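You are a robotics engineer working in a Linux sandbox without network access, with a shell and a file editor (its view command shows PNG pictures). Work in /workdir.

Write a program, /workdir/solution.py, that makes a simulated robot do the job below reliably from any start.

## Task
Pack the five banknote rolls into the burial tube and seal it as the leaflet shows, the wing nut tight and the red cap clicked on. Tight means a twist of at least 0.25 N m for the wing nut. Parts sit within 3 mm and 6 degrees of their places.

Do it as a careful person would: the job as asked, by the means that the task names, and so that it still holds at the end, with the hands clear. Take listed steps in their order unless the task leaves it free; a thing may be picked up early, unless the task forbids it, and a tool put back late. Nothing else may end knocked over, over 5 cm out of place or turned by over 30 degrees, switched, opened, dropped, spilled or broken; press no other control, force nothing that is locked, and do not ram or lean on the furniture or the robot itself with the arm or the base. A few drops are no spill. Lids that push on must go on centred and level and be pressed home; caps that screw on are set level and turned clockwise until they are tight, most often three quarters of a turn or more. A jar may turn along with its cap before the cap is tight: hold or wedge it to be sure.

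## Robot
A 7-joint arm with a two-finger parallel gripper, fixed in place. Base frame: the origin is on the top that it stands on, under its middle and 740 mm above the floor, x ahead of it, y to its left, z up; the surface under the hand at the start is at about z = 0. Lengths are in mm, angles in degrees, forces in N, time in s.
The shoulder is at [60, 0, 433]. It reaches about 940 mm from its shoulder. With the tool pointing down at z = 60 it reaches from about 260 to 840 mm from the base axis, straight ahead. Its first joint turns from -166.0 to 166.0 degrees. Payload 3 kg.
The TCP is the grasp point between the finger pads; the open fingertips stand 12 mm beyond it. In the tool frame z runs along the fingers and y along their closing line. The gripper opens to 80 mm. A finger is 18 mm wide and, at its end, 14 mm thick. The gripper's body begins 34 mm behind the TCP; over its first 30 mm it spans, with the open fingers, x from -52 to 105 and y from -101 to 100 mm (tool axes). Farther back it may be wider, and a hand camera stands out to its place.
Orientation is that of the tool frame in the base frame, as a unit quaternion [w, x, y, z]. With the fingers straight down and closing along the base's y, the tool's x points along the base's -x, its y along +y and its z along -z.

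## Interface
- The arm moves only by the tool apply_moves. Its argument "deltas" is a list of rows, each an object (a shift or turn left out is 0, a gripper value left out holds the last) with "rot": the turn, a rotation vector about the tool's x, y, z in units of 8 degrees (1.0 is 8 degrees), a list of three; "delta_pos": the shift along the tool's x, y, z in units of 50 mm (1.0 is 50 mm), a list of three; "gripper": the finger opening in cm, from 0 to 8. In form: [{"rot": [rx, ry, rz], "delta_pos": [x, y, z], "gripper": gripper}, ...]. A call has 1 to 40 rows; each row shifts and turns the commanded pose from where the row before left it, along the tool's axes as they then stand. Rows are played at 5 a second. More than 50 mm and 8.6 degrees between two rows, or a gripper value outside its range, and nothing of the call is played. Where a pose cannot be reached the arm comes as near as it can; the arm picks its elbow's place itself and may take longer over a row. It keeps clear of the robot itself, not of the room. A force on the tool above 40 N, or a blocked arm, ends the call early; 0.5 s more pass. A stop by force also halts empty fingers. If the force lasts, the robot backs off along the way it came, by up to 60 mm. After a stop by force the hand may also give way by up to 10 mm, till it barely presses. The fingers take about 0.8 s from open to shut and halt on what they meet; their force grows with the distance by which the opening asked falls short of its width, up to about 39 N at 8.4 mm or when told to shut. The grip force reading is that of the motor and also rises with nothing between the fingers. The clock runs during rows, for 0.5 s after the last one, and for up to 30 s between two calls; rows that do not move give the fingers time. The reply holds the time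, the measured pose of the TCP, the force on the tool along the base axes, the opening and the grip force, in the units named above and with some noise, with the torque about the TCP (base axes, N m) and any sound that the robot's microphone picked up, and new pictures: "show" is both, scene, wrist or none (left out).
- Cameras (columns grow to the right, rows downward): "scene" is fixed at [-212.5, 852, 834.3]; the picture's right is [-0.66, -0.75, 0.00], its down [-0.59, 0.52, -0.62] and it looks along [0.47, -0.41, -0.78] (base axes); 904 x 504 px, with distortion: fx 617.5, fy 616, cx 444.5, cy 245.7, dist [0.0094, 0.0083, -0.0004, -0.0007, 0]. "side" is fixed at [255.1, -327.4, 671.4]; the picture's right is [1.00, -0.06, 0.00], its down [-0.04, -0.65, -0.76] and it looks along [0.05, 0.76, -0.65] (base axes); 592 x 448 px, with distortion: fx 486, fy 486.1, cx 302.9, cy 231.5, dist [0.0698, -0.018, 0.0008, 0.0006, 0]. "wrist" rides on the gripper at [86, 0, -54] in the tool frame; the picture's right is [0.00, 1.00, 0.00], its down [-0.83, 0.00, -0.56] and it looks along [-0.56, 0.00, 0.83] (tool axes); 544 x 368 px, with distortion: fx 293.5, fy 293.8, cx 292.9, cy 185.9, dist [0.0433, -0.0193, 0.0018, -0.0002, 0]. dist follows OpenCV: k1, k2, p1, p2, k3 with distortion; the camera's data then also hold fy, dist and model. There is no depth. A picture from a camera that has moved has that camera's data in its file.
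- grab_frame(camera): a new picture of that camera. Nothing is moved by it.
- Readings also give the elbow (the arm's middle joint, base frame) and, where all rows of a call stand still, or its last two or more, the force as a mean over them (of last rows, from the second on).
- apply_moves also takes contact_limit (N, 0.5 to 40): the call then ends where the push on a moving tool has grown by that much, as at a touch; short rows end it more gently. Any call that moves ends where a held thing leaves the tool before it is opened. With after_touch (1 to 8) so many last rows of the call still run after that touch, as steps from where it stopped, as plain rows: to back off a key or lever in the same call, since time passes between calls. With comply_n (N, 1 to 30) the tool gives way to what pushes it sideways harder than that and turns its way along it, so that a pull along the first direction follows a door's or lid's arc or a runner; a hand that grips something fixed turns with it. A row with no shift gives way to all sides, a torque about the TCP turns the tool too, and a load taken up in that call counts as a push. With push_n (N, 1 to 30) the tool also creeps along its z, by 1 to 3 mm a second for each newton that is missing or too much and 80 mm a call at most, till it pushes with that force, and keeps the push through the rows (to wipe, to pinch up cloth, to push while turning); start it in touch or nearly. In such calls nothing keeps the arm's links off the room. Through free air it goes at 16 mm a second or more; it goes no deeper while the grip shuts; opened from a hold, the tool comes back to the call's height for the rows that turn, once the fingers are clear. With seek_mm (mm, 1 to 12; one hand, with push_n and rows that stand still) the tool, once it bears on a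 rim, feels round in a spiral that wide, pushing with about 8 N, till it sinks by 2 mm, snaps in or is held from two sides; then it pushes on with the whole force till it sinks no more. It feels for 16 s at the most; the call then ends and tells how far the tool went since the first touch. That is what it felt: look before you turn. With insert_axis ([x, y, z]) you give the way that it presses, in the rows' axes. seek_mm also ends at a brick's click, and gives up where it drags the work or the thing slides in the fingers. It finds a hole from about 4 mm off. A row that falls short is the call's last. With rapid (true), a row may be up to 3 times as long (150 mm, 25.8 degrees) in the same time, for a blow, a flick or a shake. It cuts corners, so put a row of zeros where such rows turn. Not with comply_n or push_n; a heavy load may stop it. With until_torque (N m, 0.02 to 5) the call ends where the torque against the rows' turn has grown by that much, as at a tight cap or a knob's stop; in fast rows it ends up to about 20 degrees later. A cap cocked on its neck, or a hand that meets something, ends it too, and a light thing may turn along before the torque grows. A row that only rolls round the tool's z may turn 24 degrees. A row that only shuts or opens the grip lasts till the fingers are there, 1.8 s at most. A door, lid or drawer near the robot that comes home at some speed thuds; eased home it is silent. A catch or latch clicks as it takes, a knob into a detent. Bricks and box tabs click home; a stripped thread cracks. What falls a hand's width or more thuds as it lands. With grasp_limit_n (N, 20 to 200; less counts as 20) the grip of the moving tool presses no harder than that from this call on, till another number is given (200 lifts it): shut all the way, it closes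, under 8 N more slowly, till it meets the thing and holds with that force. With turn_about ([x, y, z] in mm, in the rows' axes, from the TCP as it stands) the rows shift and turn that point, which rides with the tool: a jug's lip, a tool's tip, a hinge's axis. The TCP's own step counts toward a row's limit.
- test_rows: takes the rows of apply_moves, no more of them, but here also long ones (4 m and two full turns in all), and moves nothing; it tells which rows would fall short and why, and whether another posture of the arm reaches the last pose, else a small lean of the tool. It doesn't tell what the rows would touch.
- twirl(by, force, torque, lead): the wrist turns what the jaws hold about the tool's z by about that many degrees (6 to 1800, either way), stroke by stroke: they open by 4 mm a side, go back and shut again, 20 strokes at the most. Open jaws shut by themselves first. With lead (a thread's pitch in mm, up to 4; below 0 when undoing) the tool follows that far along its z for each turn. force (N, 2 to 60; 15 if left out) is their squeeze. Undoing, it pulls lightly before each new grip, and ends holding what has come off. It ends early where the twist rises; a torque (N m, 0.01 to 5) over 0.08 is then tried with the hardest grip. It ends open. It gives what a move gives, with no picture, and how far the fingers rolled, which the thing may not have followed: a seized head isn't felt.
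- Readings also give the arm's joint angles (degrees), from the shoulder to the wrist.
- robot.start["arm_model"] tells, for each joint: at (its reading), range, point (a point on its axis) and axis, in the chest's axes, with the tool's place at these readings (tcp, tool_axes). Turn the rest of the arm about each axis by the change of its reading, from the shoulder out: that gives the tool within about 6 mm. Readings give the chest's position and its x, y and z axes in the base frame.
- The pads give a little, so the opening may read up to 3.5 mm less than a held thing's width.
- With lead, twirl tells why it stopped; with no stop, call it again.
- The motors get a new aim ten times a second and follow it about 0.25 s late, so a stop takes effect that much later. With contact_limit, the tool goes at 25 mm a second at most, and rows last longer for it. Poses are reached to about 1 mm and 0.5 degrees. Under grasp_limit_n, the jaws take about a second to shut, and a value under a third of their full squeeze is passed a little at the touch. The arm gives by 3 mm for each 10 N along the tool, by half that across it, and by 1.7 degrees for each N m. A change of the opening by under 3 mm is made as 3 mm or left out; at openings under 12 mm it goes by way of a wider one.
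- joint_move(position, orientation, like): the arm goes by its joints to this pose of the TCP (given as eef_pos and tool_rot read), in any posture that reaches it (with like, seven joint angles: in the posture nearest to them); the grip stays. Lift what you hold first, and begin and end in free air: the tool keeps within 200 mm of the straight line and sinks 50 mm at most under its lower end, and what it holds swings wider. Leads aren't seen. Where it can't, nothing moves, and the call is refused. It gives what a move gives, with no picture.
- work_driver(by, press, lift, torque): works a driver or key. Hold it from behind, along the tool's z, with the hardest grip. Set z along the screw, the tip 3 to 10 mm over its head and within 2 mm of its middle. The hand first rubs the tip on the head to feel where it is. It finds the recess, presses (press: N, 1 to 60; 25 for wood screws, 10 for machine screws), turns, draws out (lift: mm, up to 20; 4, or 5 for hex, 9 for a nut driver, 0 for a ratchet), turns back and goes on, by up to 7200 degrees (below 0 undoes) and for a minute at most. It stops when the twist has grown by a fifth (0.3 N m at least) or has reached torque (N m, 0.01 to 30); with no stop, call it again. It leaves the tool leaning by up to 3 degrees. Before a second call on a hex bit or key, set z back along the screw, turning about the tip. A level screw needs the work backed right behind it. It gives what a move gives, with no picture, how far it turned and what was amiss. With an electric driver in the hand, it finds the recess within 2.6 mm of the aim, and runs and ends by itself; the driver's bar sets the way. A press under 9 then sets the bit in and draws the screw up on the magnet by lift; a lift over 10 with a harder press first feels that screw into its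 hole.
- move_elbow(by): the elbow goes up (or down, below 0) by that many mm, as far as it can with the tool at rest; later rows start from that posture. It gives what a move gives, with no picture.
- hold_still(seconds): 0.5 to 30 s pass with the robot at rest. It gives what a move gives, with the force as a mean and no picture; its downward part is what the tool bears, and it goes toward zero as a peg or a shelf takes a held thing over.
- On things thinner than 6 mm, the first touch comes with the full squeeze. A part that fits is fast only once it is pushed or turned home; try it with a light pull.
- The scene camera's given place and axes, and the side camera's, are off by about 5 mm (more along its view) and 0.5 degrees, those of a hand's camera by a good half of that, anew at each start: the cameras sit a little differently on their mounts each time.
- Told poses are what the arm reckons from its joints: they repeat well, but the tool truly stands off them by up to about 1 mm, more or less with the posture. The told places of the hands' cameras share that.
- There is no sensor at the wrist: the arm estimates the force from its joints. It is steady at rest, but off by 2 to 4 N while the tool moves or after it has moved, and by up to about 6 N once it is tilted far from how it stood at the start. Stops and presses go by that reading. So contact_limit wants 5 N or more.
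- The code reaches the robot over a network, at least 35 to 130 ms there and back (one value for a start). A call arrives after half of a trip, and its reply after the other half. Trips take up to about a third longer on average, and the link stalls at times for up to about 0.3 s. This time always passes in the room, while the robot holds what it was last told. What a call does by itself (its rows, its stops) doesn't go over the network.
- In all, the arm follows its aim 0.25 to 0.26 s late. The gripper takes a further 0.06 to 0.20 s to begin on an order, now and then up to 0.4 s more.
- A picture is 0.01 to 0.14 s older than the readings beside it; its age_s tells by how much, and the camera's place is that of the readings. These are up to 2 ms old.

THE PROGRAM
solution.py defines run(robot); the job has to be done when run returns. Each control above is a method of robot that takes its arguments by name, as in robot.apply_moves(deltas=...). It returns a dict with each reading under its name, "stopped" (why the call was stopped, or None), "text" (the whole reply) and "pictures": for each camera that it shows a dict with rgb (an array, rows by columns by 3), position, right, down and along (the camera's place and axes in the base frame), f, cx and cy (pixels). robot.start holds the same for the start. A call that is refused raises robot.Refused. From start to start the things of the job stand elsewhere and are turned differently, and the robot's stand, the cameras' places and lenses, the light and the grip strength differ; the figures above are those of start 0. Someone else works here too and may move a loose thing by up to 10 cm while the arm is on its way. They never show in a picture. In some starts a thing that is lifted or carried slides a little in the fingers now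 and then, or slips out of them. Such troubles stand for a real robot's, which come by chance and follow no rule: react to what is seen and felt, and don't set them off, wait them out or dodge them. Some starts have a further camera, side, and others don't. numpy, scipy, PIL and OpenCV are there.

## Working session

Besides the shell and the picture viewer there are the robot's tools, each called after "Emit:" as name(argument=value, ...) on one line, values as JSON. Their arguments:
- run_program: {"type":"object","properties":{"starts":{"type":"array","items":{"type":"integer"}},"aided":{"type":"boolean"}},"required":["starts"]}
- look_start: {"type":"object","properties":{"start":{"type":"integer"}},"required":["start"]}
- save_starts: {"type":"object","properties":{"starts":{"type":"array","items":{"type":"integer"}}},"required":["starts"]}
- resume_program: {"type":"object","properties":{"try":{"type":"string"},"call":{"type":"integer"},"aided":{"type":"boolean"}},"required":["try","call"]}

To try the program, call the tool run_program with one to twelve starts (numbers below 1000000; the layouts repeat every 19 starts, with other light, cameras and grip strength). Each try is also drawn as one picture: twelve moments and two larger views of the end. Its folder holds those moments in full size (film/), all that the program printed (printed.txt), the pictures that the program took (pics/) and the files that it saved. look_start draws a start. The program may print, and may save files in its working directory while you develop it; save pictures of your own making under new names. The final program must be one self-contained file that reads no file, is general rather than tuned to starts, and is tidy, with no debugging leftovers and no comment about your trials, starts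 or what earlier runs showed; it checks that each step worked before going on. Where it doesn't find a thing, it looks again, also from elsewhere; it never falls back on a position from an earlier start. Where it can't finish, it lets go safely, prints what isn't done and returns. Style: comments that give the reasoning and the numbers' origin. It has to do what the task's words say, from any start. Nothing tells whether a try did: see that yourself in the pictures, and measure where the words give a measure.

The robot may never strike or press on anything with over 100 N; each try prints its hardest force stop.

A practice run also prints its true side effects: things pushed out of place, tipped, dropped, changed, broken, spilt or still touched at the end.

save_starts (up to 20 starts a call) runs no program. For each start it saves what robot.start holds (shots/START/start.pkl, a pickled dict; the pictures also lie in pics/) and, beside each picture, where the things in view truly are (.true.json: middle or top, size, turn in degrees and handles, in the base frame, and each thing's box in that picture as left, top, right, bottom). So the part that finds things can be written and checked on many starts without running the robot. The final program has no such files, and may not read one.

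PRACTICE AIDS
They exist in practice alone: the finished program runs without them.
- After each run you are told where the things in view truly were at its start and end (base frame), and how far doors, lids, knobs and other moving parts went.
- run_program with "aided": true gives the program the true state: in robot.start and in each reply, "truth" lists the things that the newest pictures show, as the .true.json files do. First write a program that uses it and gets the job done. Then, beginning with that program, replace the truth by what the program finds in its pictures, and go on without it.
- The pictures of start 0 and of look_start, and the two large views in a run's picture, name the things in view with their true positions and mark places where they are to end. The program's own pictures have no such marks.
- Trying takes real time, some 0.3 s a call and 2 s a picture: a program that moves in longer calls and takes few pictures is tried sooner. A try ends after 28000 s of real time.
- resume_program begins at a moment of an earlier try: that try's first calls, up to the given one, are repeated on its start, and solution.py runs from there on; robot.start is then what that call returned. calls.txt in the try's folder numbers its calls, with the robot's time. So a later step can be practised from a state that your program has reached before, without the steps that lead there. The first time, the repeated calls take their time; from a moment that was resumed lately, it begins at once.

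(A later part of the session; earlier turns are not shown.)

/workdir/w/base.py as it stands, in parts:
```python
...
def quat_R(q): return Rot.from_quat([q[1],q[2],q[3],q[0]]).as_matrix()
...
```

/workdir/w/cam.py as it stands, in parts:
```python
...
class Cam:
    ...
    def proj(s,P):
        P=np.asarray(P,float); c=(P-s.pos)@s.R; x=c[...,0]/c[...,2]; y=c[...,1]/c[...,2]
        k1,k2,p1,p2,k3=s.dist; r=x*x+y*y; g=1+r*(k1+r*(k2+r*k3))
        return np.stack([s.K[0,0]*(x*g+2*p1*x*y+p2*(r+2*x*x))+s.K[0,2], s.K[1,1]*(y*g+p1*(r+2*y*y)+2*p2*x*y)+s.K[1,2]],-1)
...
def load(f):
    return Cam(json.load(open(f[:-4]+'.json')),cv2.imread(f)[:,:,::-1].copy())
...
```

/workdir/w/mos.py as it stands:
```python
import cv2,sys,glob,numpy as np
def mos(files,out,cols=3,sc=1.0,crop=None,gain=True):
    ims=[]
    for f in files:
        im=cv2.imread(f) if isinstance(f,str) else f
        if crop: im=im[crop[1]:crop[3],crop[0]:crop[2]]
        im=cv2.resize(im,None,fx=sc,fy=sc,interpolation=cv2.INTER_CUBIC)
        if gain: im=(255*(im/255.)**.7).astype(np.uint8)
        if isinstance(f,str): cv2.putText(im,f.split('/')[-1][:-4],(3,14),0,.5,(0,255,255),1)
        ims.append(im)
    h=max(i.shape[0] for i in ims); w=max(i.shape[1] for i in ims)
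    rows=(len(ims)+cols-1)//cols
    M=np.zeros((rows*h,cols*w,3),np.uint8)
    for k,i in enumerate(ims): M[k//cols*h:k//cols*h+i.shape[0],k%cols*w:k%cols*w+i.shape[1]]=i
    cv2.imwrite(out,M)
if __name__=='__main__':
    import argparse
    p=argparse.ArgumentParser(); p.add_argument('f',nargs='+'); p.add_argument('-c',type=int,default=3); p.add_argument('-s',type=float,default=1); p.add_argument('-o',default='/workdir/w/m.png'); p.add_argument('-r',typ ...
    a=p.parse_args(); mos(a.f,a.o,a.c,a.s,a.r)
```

```bash
cd /workdir; head -50 runs/004_start4/printed.txt | cut -c1-220; ls runs/004_start4/pics/*.png | xargs -n1 basename | tr '\n' ' '; python3 w/mos.py $(ls runs/004_start4/pics/*scene.png | tail -n +2) -c 2 -s 1;  python3 w/mos.py $(ls runs/004_start4/pics/*wrist.png | sed -n '2,10p') -c 3 -s 2.5 -r 180 80 410 290 -o w/m2.png
```

```text
0.9999999999999999
jm [ 384. -522.  386.] [-63.  18. -12. -18. -58. -38. -38.] dq [ 2.4  0.2 -2.6 -0.   0.1 -0.4  0.1] dp [-0.4 -0.4 -0.6] dt 2.5 None
[-51.6, 6.0, -12.2, 130.9, -56.7, 4.6, -26.9] [383.2, -522.8, 385.4] [0.058, -0.154, 0.924, -0.346]
0.9999999999999997
jm [ 384. -522.  386.] [-15.  -0.  15.  -0.  -3.   1.  92.] dq [ 5.7 -0.1 -5.8  0.3  2.2 -0.7 -1.7] dp [0.2 0.2 0.2] dt 3.0 None
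[-60.6, 5.8, -3.0, 130.8, -57.4, 5.3, 63.3] [383.8, -522.2, 386.2] [0.285, 0.546, 0.762, -0.201]
1.0
jm [ 384. -522.  386.] [  -6.    0.    6.   -0.   -2.    1. -178.] dq [-3.8  0.   3.8 -0.1 -0.8  0.2  0.5] dp [-0.1  0.4 -0.3] dt 5.0 None
[-70.1, 5.9, 6.5, 130.4, -60.4, 6.2, -114.5] [383.5, -522.0, 385.7] [0.203, 0.763, -0.544, 0.285]
clock: 10.5
eef_pos: [383.5, -522.0, 385.7]
tool_rot: [0.203, 0.763, -0.544, 0.285]
force: [0.3, -0.9, 0.2]
torque: [-0.01, -0.35, 0.5]
width: 79.9
grasp_force: 0.1
joint angles: [-70.1, 5.9, 6.5, 130.4, -60.4, 6.2, -114.5]
elbow: [108.1, -103.9, 738.9]
chest position: [-0.0, 0.0, 432.9]
chest axes: [[1.0, 0.0, 0.0], [0.0, 1.0, 0.0], [0.0, 0.0, 1.0]]
jm [ 420 -430  300] [ 24.   6. -11.  -7.  62.  38.  64.] dq [-1.2 -0.1  1.2  0.1 -0.1 -0.3  0.3] dp [-0.2  0.   0.1] dt 2.3 None
[-46.8, 11.9, -3.3, 124.0, 1.2, 43.9, -50.7] [419.8, -430.0, 300.1] [0.002, 0.003, 1.0, 0.0]
jm [ 420 -430  300] [ 1.  0. -1. -0.  0.  0. 90.] dq [ 4.5  0.  -4.6  0.1  1.6 -0.2 -1.2] dp [-0.2  0.2  0.3] dt 3.0 None
[-41.1, 12.0, -9.1, 124.0, 2.9, 44.0, 37.8] [419.8, -429.8, 300.3] [0.001, 0.707, 0.708, 0.001]
jm [ 420 -430  300] [ -14.   -0.   14.   -0.   -4.    0. -177.] dq [-1.2  0.   1.3 -0.1 -0.4  0.2  0.1] dp [-0.2 -0.2  0.5] dt 5.0 None
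[-56.3, 12.0, 6.4, 123.8, -1.9, 44.4, -138.9] [419.8, -430.2, 300.5] [0.0, 0.708, -0.707, -0.001]
jm [ 408. -331.  290.] [  6.   6.  -2. -10.   8.  37. 150.] dq [ 1.7 -0.1 -1.7  0.1  0.4 -0.   0.1] dp [-0.1  0.5  0.1] dt 4.4 None
go [ 407.5 -330.6   80.1] err [ 1.4  0.6 -0.2] [ 0.16 -0.19  0.47] F [-0.2, -0.3, -0.3] w 79.9 0.0 t 26.7 q [-48.8, 43.0, 2.9, 110.8, 6.7, 59.6, 8.3]
go [ 407.5 -330.6  290. ] err [0.1 0.5 0.2] [ 0.02 -0.36  0.34] F [-0.9, 0.0, -1.4] w 79.9 0.2 t 28.3 q [-48.1, 18.2, 1.7, 114.0, 7.1, 80.8, 10.0]
jm [ 387. -291.  290.] [  9. -24.  -3.  37. -14. -48.  45.] dq [-2.1  0.   2.2 -0.   0.3 -0.  -0.2] dp [ 0.  -0.   0.1] dt 1.8 None
go [ 387.  -291.    83.3] err [ 0.8  0.5 -0.2] [-0.02  0.17  0.07] F [1.0, -2.0, 0.0] w 79.9 0.1 t 31.7 q [-36.0, 30.8, -6.8, 145.2, -16.6, 1.0, 64.6]
go [ 387. -291.  290.] err [-0.7  0.3 -0.5] [0.06 0.09 0.24] F [0.4, -1.3, -0.3] w 79.9 0.1 t 33.2 q [-39.6, -6.2, -1.5, 150.7, -7.4, 32.5, 54.9]
jm [ 516. -366.  290.] [ -3.  42.   2. -64.  17.  58. -40.] dq [-0.4 -0.   0.5  0.  -0.  -0.   0.1] dp [-0.1  0.4 -0.1] dt 2.6 None
go [ 515.5 -365.6   66.1] err [-0.  -1.3  0.5] [-0.19 -0.08  0.07] F [-0.2, -0.7, -0.3] w 79.9 0.1 t 37.3 q [-41.7, 58.1, -0.2, 82.4, 10.6, 72.3, 11.9]
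go [ 515.5 -365.6  290. ] err [-0.  -0.5  0.8] [-0.42 -0.19 -0.03] F [-0.1, 0.2, -0.2] w 79.9 0.0 t 39.0 q [-41.0, 35.1, -1.5, 86.9, 10.4, 90.4, 14.6]
jm [ 495. -343.  290.] [  6. -23.  -2.  39.  -9. -48.  36.] dq [ 1.6 -0.  -1.7  0.1  0.5 -0.2 -0.3] dp [-0.2 -0.2 -0.5] dt 1.9 None
go [ 495.  -343.3   62.8] err [0.  0.9 0.7] [-0.16 -0.   -0.  ] F [-0.8, -1.0, 0.2] w 79.9 0.1 t 42.6 q [-34.5, 42.1, -2.9, 120.7, 6.4, 17.3, 47.3]
go [ 495.  -343.3  290. ] err [-0.6  0.8  1.3] [0.16 0.   0.16] F [-1.1, -2.1, -0.3] w 79.9 0.1 t 44.4 q [-32.8, 11.8, -5.5, 125.7, 1.9, 42.7, 50.3]
jm [ 508. -330.  290.] [ -1.   1.   3.  -1.  -1.  -0. -87.] dq [-2.2 -0.1  2.2  0.  -0.7 -0.1  0.5] dp [-0.1 -0.1  0.3] dt 2.8 None
go [ 508.3 -330.    62.8] err [-0.4  0.1 -0.1] [ 0.11  0.11 -0.11] F [-1.1, -1.4, 0.2] w 79.9 0.0 t 48.9 q [-34.4, 42.4, -1.5, 120.0, 3.2, 17.8, -38.5]
go [ 508.3 -330.   290. ] err [ 0.2  0.1 -0.5] [ 0.11  0.11 -0.11] F [-0.4, -0.4, -0.1] w 79.9 0.0 t 50.7 q [-32.8, 12.5, -3.5, 125.0, 1.1, 42.7, -37.0]
jm [ 482. -332.  290.] [ 67.  21. -71.   2.  41.   9. 140.] dq [-0.4 -0.8  0.6 -0.  -0.7 -0.4  0.3] dp [ 0.4 -0.3 -0.1] dt 4.0 None
go [ 481.9 -332.3   62.8] err [-1.1  0.2 -1. ] [ 0.09  0.24 -0.48] F [-0.5, -2.6, 0.5] w 79.9 0.0 t 56.5 q [8.4, 54.8, -41.1, 118.2, 67.8, 35.5, 88.6]
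go [ 481.9 -332.3  290. ] err [-0.8  1.1  0.3] [ 0.11  0.01 -0.36] F [-0.2, 0.3, -0.1] w 79.9 0.1 t 58.2 q [33.5, 31.9, -73.9, 126.9, 40.7, 51.3, 104.3]
jm [ 230. -421.  290.] [ -99.  -17.   73.   -8.  -44.   29. -109.] dq [-0.9 -0.   1.   0.2 -0.3 -0.2  0.1] dp [ 0.1  0.2 -0.3] dt 3.6 None
go [ 229.5 -420.6   64.1] err [0.5 0.5 0.2] [-0.02 -0.01  0.01] F [-0.1, -0.6, 0.2] w 79.9 0.1 t 63.6 q [-66.2, 42.6, -0.6, 115.4, -4.1, 55.9, -3.4]
go [ 229.5 -420.6  290. ] err [ 0.6 -0.   0.2] [-0.19 -0.08  0.07] F [-1.2, 0.1, -1.4] w 79.9 0.1 t 65.5 q [-64.2, 14.8, -2.4, 119.0, -3.2, 79.8, -5.2]
jm [ 196. -385.  290.] [-26. -25.  23.  35.   9. -43. 110.] dq [ 4.9  0.2 -5.2  0.2 -1.3 -0.2  0.8] dp [-0.4  0.5 -0.2] dt 3.3 None
go [ 195.7 -385.    60.8] err [-0.   0.3  0.2] [ 0.23 -0.11  0.11] F [-1.8, -1.9, 0.3] w 79.9 0.1 t 70.5 q [-69.5, 33.0, 0.3, 147.4, 7.1, -0.2, 103.5]
go [ 195.7 -385.   290. ] err [ 0.3 -0.2  0.3] [0.23 0.   0.11] F [0.3, -1.7, -0.6] w 79.9 0.1 t 72.3 q [-55.0, -10.2, -16.2, 153.5, -4.6, 36.5, 112.7]
000_scene.png 000_side.png 000_wrist.png 002_scene.png 004_scene.png 006_scene.png 008_scene.png 009_side.png 011_scene.png 012_side.png 014_scene.png 015_side.png 017_wrist.png 021_wrist.png 025_wrist.png 029_wrist.png 033_wrist.png 037_wrist.png 042_wrist.png 046_wrist.png 050_wrist.png 054_wrist.png 058_wrist.png 062_wrist.png 065_wrist.png 069_wrist.png 074_wrist.png 077_wrist.png 
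```

View /workdir/w/m.png

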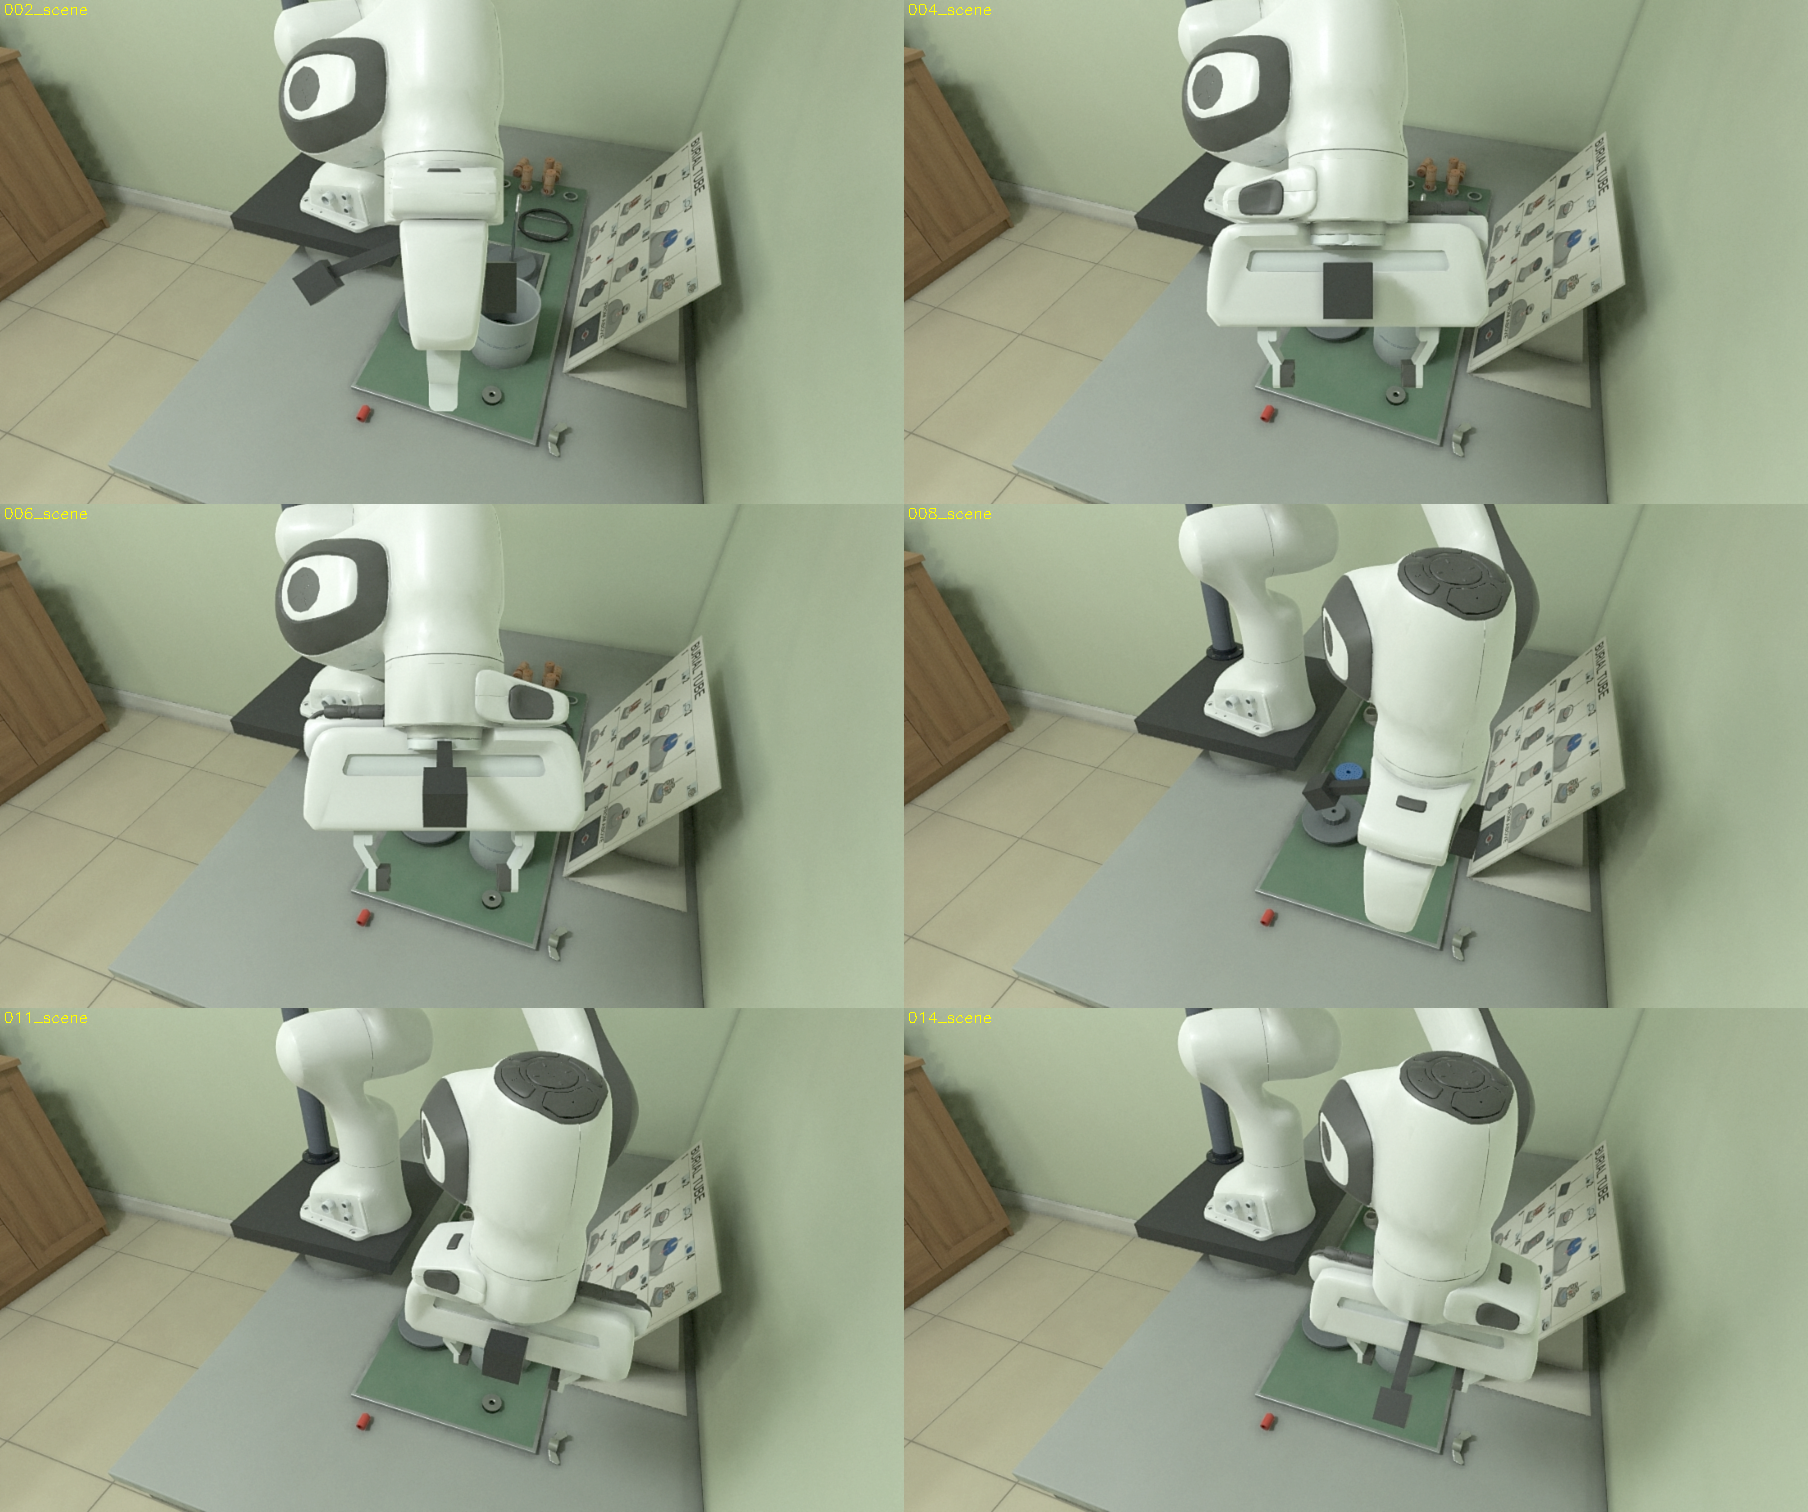

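View /workdir/w/m2.png

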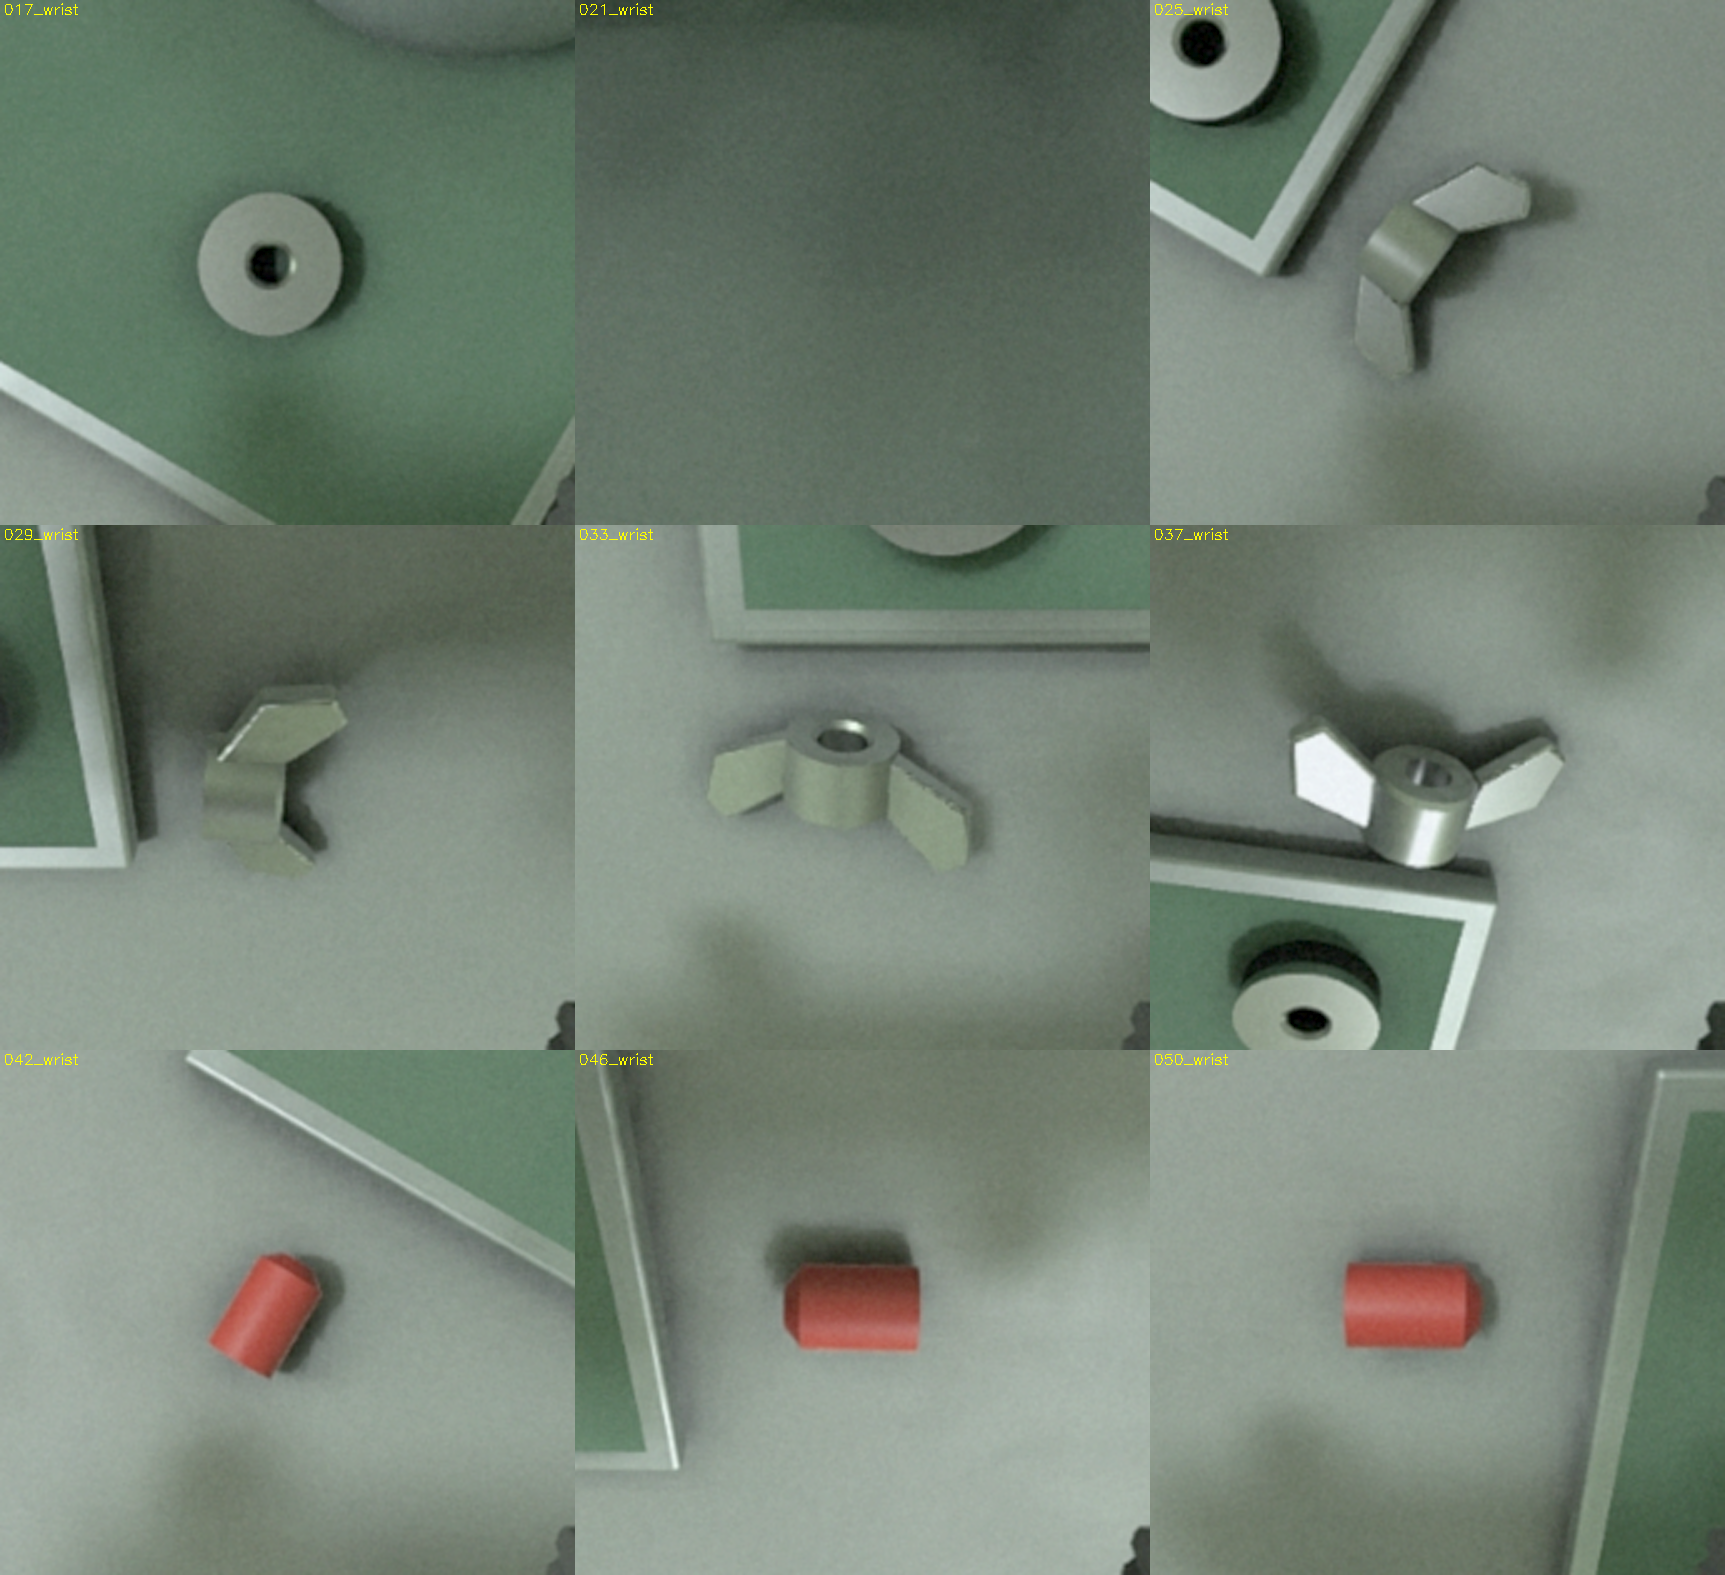

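```bash
cd /workdir; python3 w/mos.py $(ls runs/004_start4/pics/*wrist.png | sed -n '11,17p' | sed 3d) -c 3 -s 1.7 -r 110 20 470 310 -o w/m2.png
python3 - <<'E'
import sys; sys.path.insert(0,'/workdir/w')
from cam import *
from mos import mos
exec(open('/workdir/w/base.py').read())
def plane(c,o,u,v,ur,vr,s,grid=20):
    U,V=np.meshgrid(np.arange(ur[0],ur[1],1/s),np.arange(vr[0],vr[1],1/s))
    uv=c.proj(o+U[...,None]*u+V[...,None]*v).astype(np.float32)
    im=cv2.remap(c.rgb,uv[...,0],uv[...,1],cv2.INTER_CUBIC)[:,:,::-1].copy()
    for k in range(-400,401,grid):
        x=int((k-ur[0])*s); y=int((k-vr[0])*s); col=(0,0,255) if k%100==0 else (0,160,160)
        cv2.line(im,(x,0),(x,9999),col,1); cv2.line(im,(0,y),(9999,y),col,1)
    return im
ims=[]
c=load('/workdir/runs/004_start4/pics/002_scene.png'); R=quat_R([0.058, -0.154, 0.924, -0.346]); p=np.array([383.2, -522.8, 385.4])
ims.append(plane(c,p,R[:,0],R[:,2],(-80,160),(-260,30),3))
c=load('/workdir/runs/004_start4/pics/006_scene.png'); R=quat_R([0.203, 0.763, -0.544, 0.285]); p=np.array([383.5, -522.0, 385.7])
ims.append(plane(c,p,R[:,1],R[:,2],(-120,120),(-260,30),3))
mos(ims,'/workdir/w/m.png',2,gain=False)
E
```

```text
(no output)
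```

View /workdir/w/m.png

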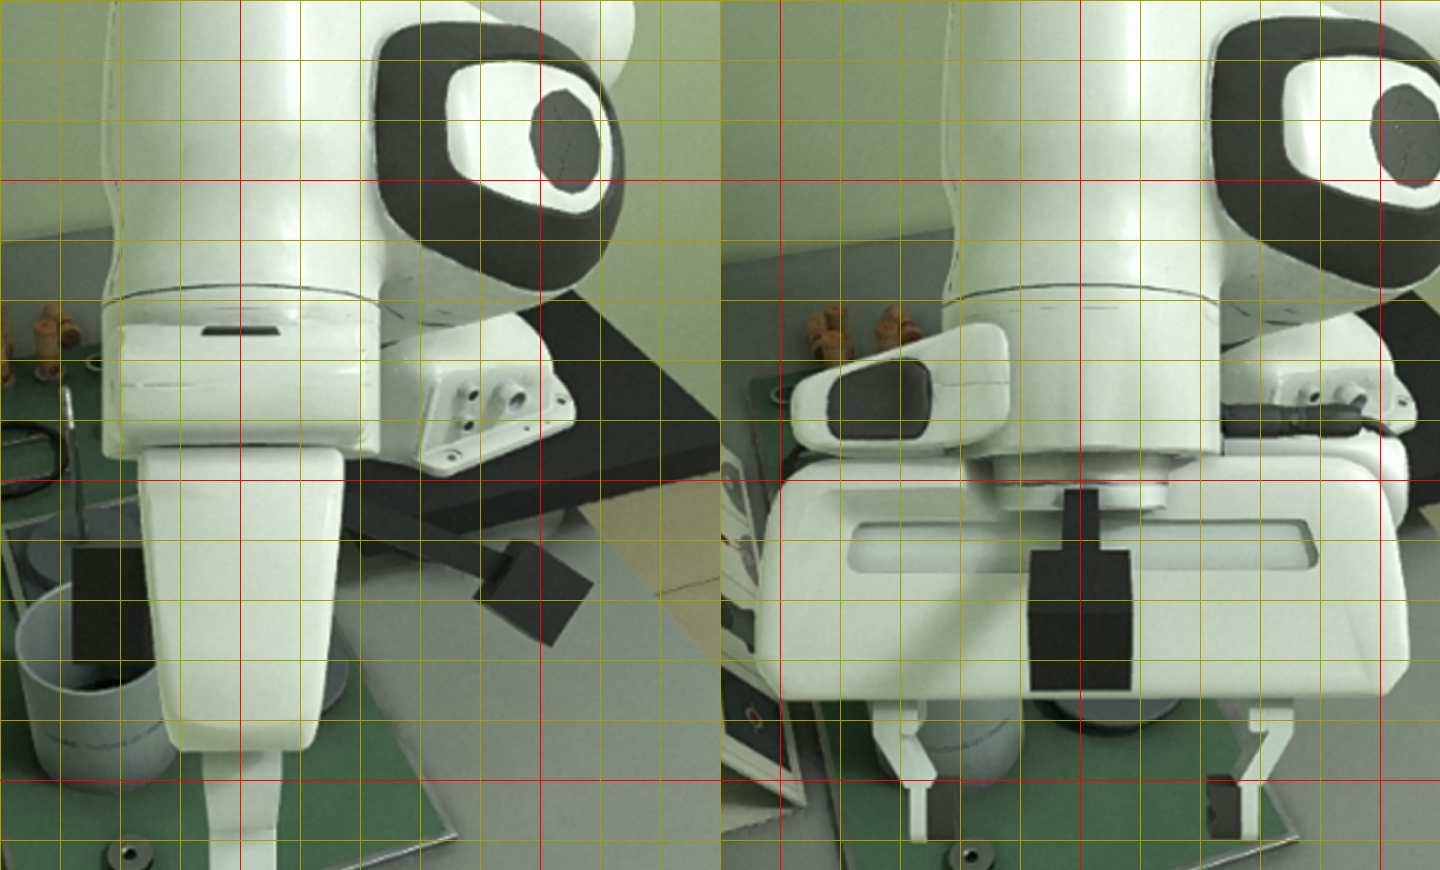

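View /workdir/w/m2.png

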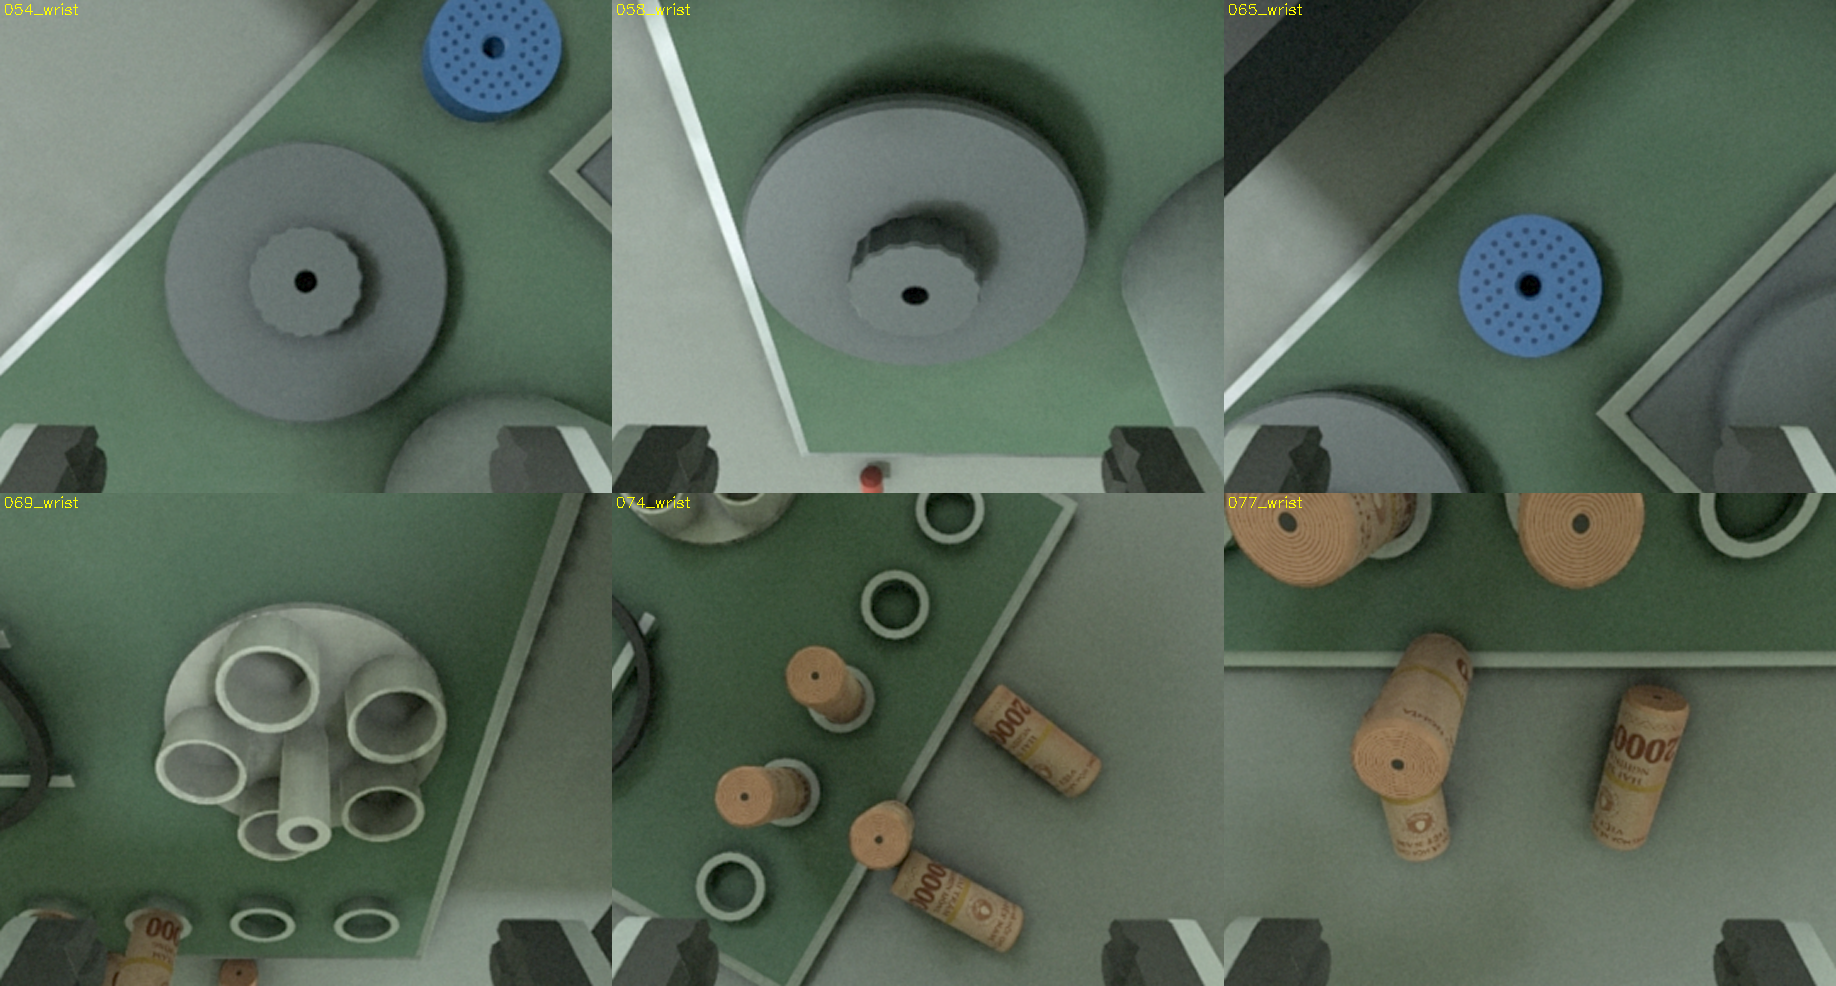

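```bash
cd /workdir; cat > w/meas.py <<'E'
import sys,glob; sys.path.insert(0,'/workdir/w')
from cam import *
from mos import mos
from scipy.spatial.transform import Rotation as Rot
from scipy.ndimage import map_coordinates
np.set_printoptions(precision=2,suppress=True,linewidth=200)
import copy
def L(run,n,corr=None):
    c=load(glob.glob(f'/workdir/runs/{run:03d}_*/pics/{n:03d}_wrist.png')[0]); c.name=f'{run}/{n}'
    c.f=cv2.GaussianBlur(c.rgb.astype(np.float32),(0,0),.7)
    return c if corr is None else fix(c,corr)
def fix(c,x):
    d=copy.copy(c); d.pos=c.pos+c.R@x[:3]; d.R=c.R@Rot.from_rotvec(np.radians(x[3:6])).as_matrix(); return d
def circ(c,r,n=72,a0=0,a1=360):
    a=np.radians(np.linspace(a0,a1,n,endpoint=False)); return np.c_[c[0]+r*np.cos(a),c[1]+r*np.sin(a),0*a+c[2]],np.c_[-np.sin(a),np.cos(a),0*a]
def seg(a,b,n=20):
    a,b=np.array(a,float),np.array(b,float); t=np.linspace(.08,.92,n)[:,None]; return a+(b-a)*t,np.tile((b-a)/np.linalg.norm(b-a),(n,1))
def cat(l): return np.vstack([x[0] for x in l]),np.vstack([x[1] for x in l])
def rectangle(c,a,b,z,yaw=0,n=20):
    R=Rot.from_euler('z',yaw,degrees=True).as_matrix()
    q=[np.array([c[0],c[1],0])+R@[sx*a,sy*b,z] for sx,sy in((1,1),(-1,1),(-1,-1),(1,-1))]
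    return cat([seg(q[i],q[(i+1)%4],n) for i in range(4)])
def find(c,P,T,rng):
    uv=c.proj(P); t=c.proj(P+T*.1)-uv; t/=np.linalg.norm(t,axis=1)[:,None]+1e-9; n=np.c_[-t[:,1],t[:,0]]
    s=np.arange(-rng-1,rng+1.01,.5); pr=0
    for k in(-1.5,0,1.5):
        g=(uv[:,None]+n[:,None]*s[None,:,None]+k*t[:,None]).astype(np.float32); pr=pr+cv2.remap(c.f,g[...,0],g[...,1],cv2.INTER_CUBIC)/3
    G=np.linalg.norm(pr[:,2:]-pr[:,:-2],axis=2); s=s[1:-1]
    pk=(G[:,1:-1]>=G[:,2:])&(G[:,1:-1]>=G[:,:-2])
    j=(G[:,1:-1]*pk*np.exp(-.5*(s[1:-1]/rng*1.3)**2)).argmax(1)+1; i=np.arange(len(j))
    a,b,d=G[i,j-1],G[i,j],G[i,j+1]; o=s[j]+.25*(a-d)/np.minimum(a-2*b+d,-1e-6)
    ok=(b>4)&(uv[:,0]>5)&(uv[:,0]<538)&(uv[:,1]>5)&(uv[:,1]<362)&pk[i,j-1]&(((P-c.pos)@c.R[:,2])>20)
    return uv+n*o[:,None],n,ok
def fit(fn,x,rngs=(5,4,3,2,2,1.5,1.5),draw=None,prior=None,sc=3):
    x=np.array(x,float); x0=x.copy()
    for r in rngs:
        ob=[find(c,P,T,r) for c,P,T in fn(x)]
        def res(x): return np.concatenate([(((c.proj(P)-u)*n).sum(1))[ok] for (c,P,T),(u,n,ok) in zip(fn(x),ob)])
        for it in range(4):
            e=res(x); J=np.array([(res(x+d*.01)-e)/.01 for d in np.eye(len(x))]).T
            w=1/(1+(e/(r/4))**2); Pm=np.diag(np.ones(len(x))*1e-3 if prior is None else np.array(prior,float)**-2.)
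            H=J.T@(J*w[:,None])+Pm; x-=np.linalg.solve(H,J.T@(w*e)+Pm@(x-x0))
    print('x',x,'med',np.median(np.abs(e)).round(2),len(e),'\n sd',np.sqrt(np.diag(np.linalg.inv(H)))*.3)
    if draw: show(fn(x),draw,sc)
    return x
def show(L,out,size=3,cols=4):
    ims=[]
    for c,P,T in L:
        uv=c.proj(P); k=(uv[:,0]>0)&(uv[:,0]<544)&(uv[:,1]>0)&(uv[:,1]<368)
        if k.sum()<3: continue
        uv=uv[k]; m=(uv.min(0)+uv.max(0))/2; h=(uv.max(0)-uv.min(0)).max()/2+10; s=220/h
        M=np.array([[s,0,220-s*m[0]],[0,s,220-s*m[1]]]); im=cv2.warpAffine(c.rgb[:,:,::-1].copy(),M,(440,440),flags=cv2.INTER_CUBIC)
        for u in (uv-m)*s+220: cv2.circle(im,(int(u[0]*16),int(u[1]*16)),14,(0,0,255),-1,cv2.LINE_AA,4)
        cv2.putText(im,c.name,(3,14),0,.5,(0,255,255),1); ims.append(im)
    mos(ims,out,cols)
E
python3 - <<'E'
exec(open('/workdir/w/meas.py').read())
V=[L(3,n) for n in (2,3,4,5,7,8)]+[L(4,n) for n in (54,65)]+[L(2,0)]
def fn(x):
    return [(fix(c,x[:6]),)+cat([rectangle(x[6:8],x[9],x[9],x[11],x[8]),rectangle(x[6:8],x[10],x[10],x[11],x[8])]) for c in V]
x=fit(fn,[0]*6+[348,0,0,68,61,15],rngs=(7,6,5,4,3,3,2,2,1.5),draw='/workdir/w/m.png',prior=[3,3,3,.5,.5,.5]+[10]*6)
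E
```

```text
x [  2.3   -0.56   0.63  -0.24  -0.05  -0.4  348.66  -0.17   0.19  68.63  60.92  15.6 ] med 0.24 778 
 sd [0.07 0.06 0.09 0.01 0.02 0.01 0.03 0.04 0.02 0.02 0.02 0.07]
```

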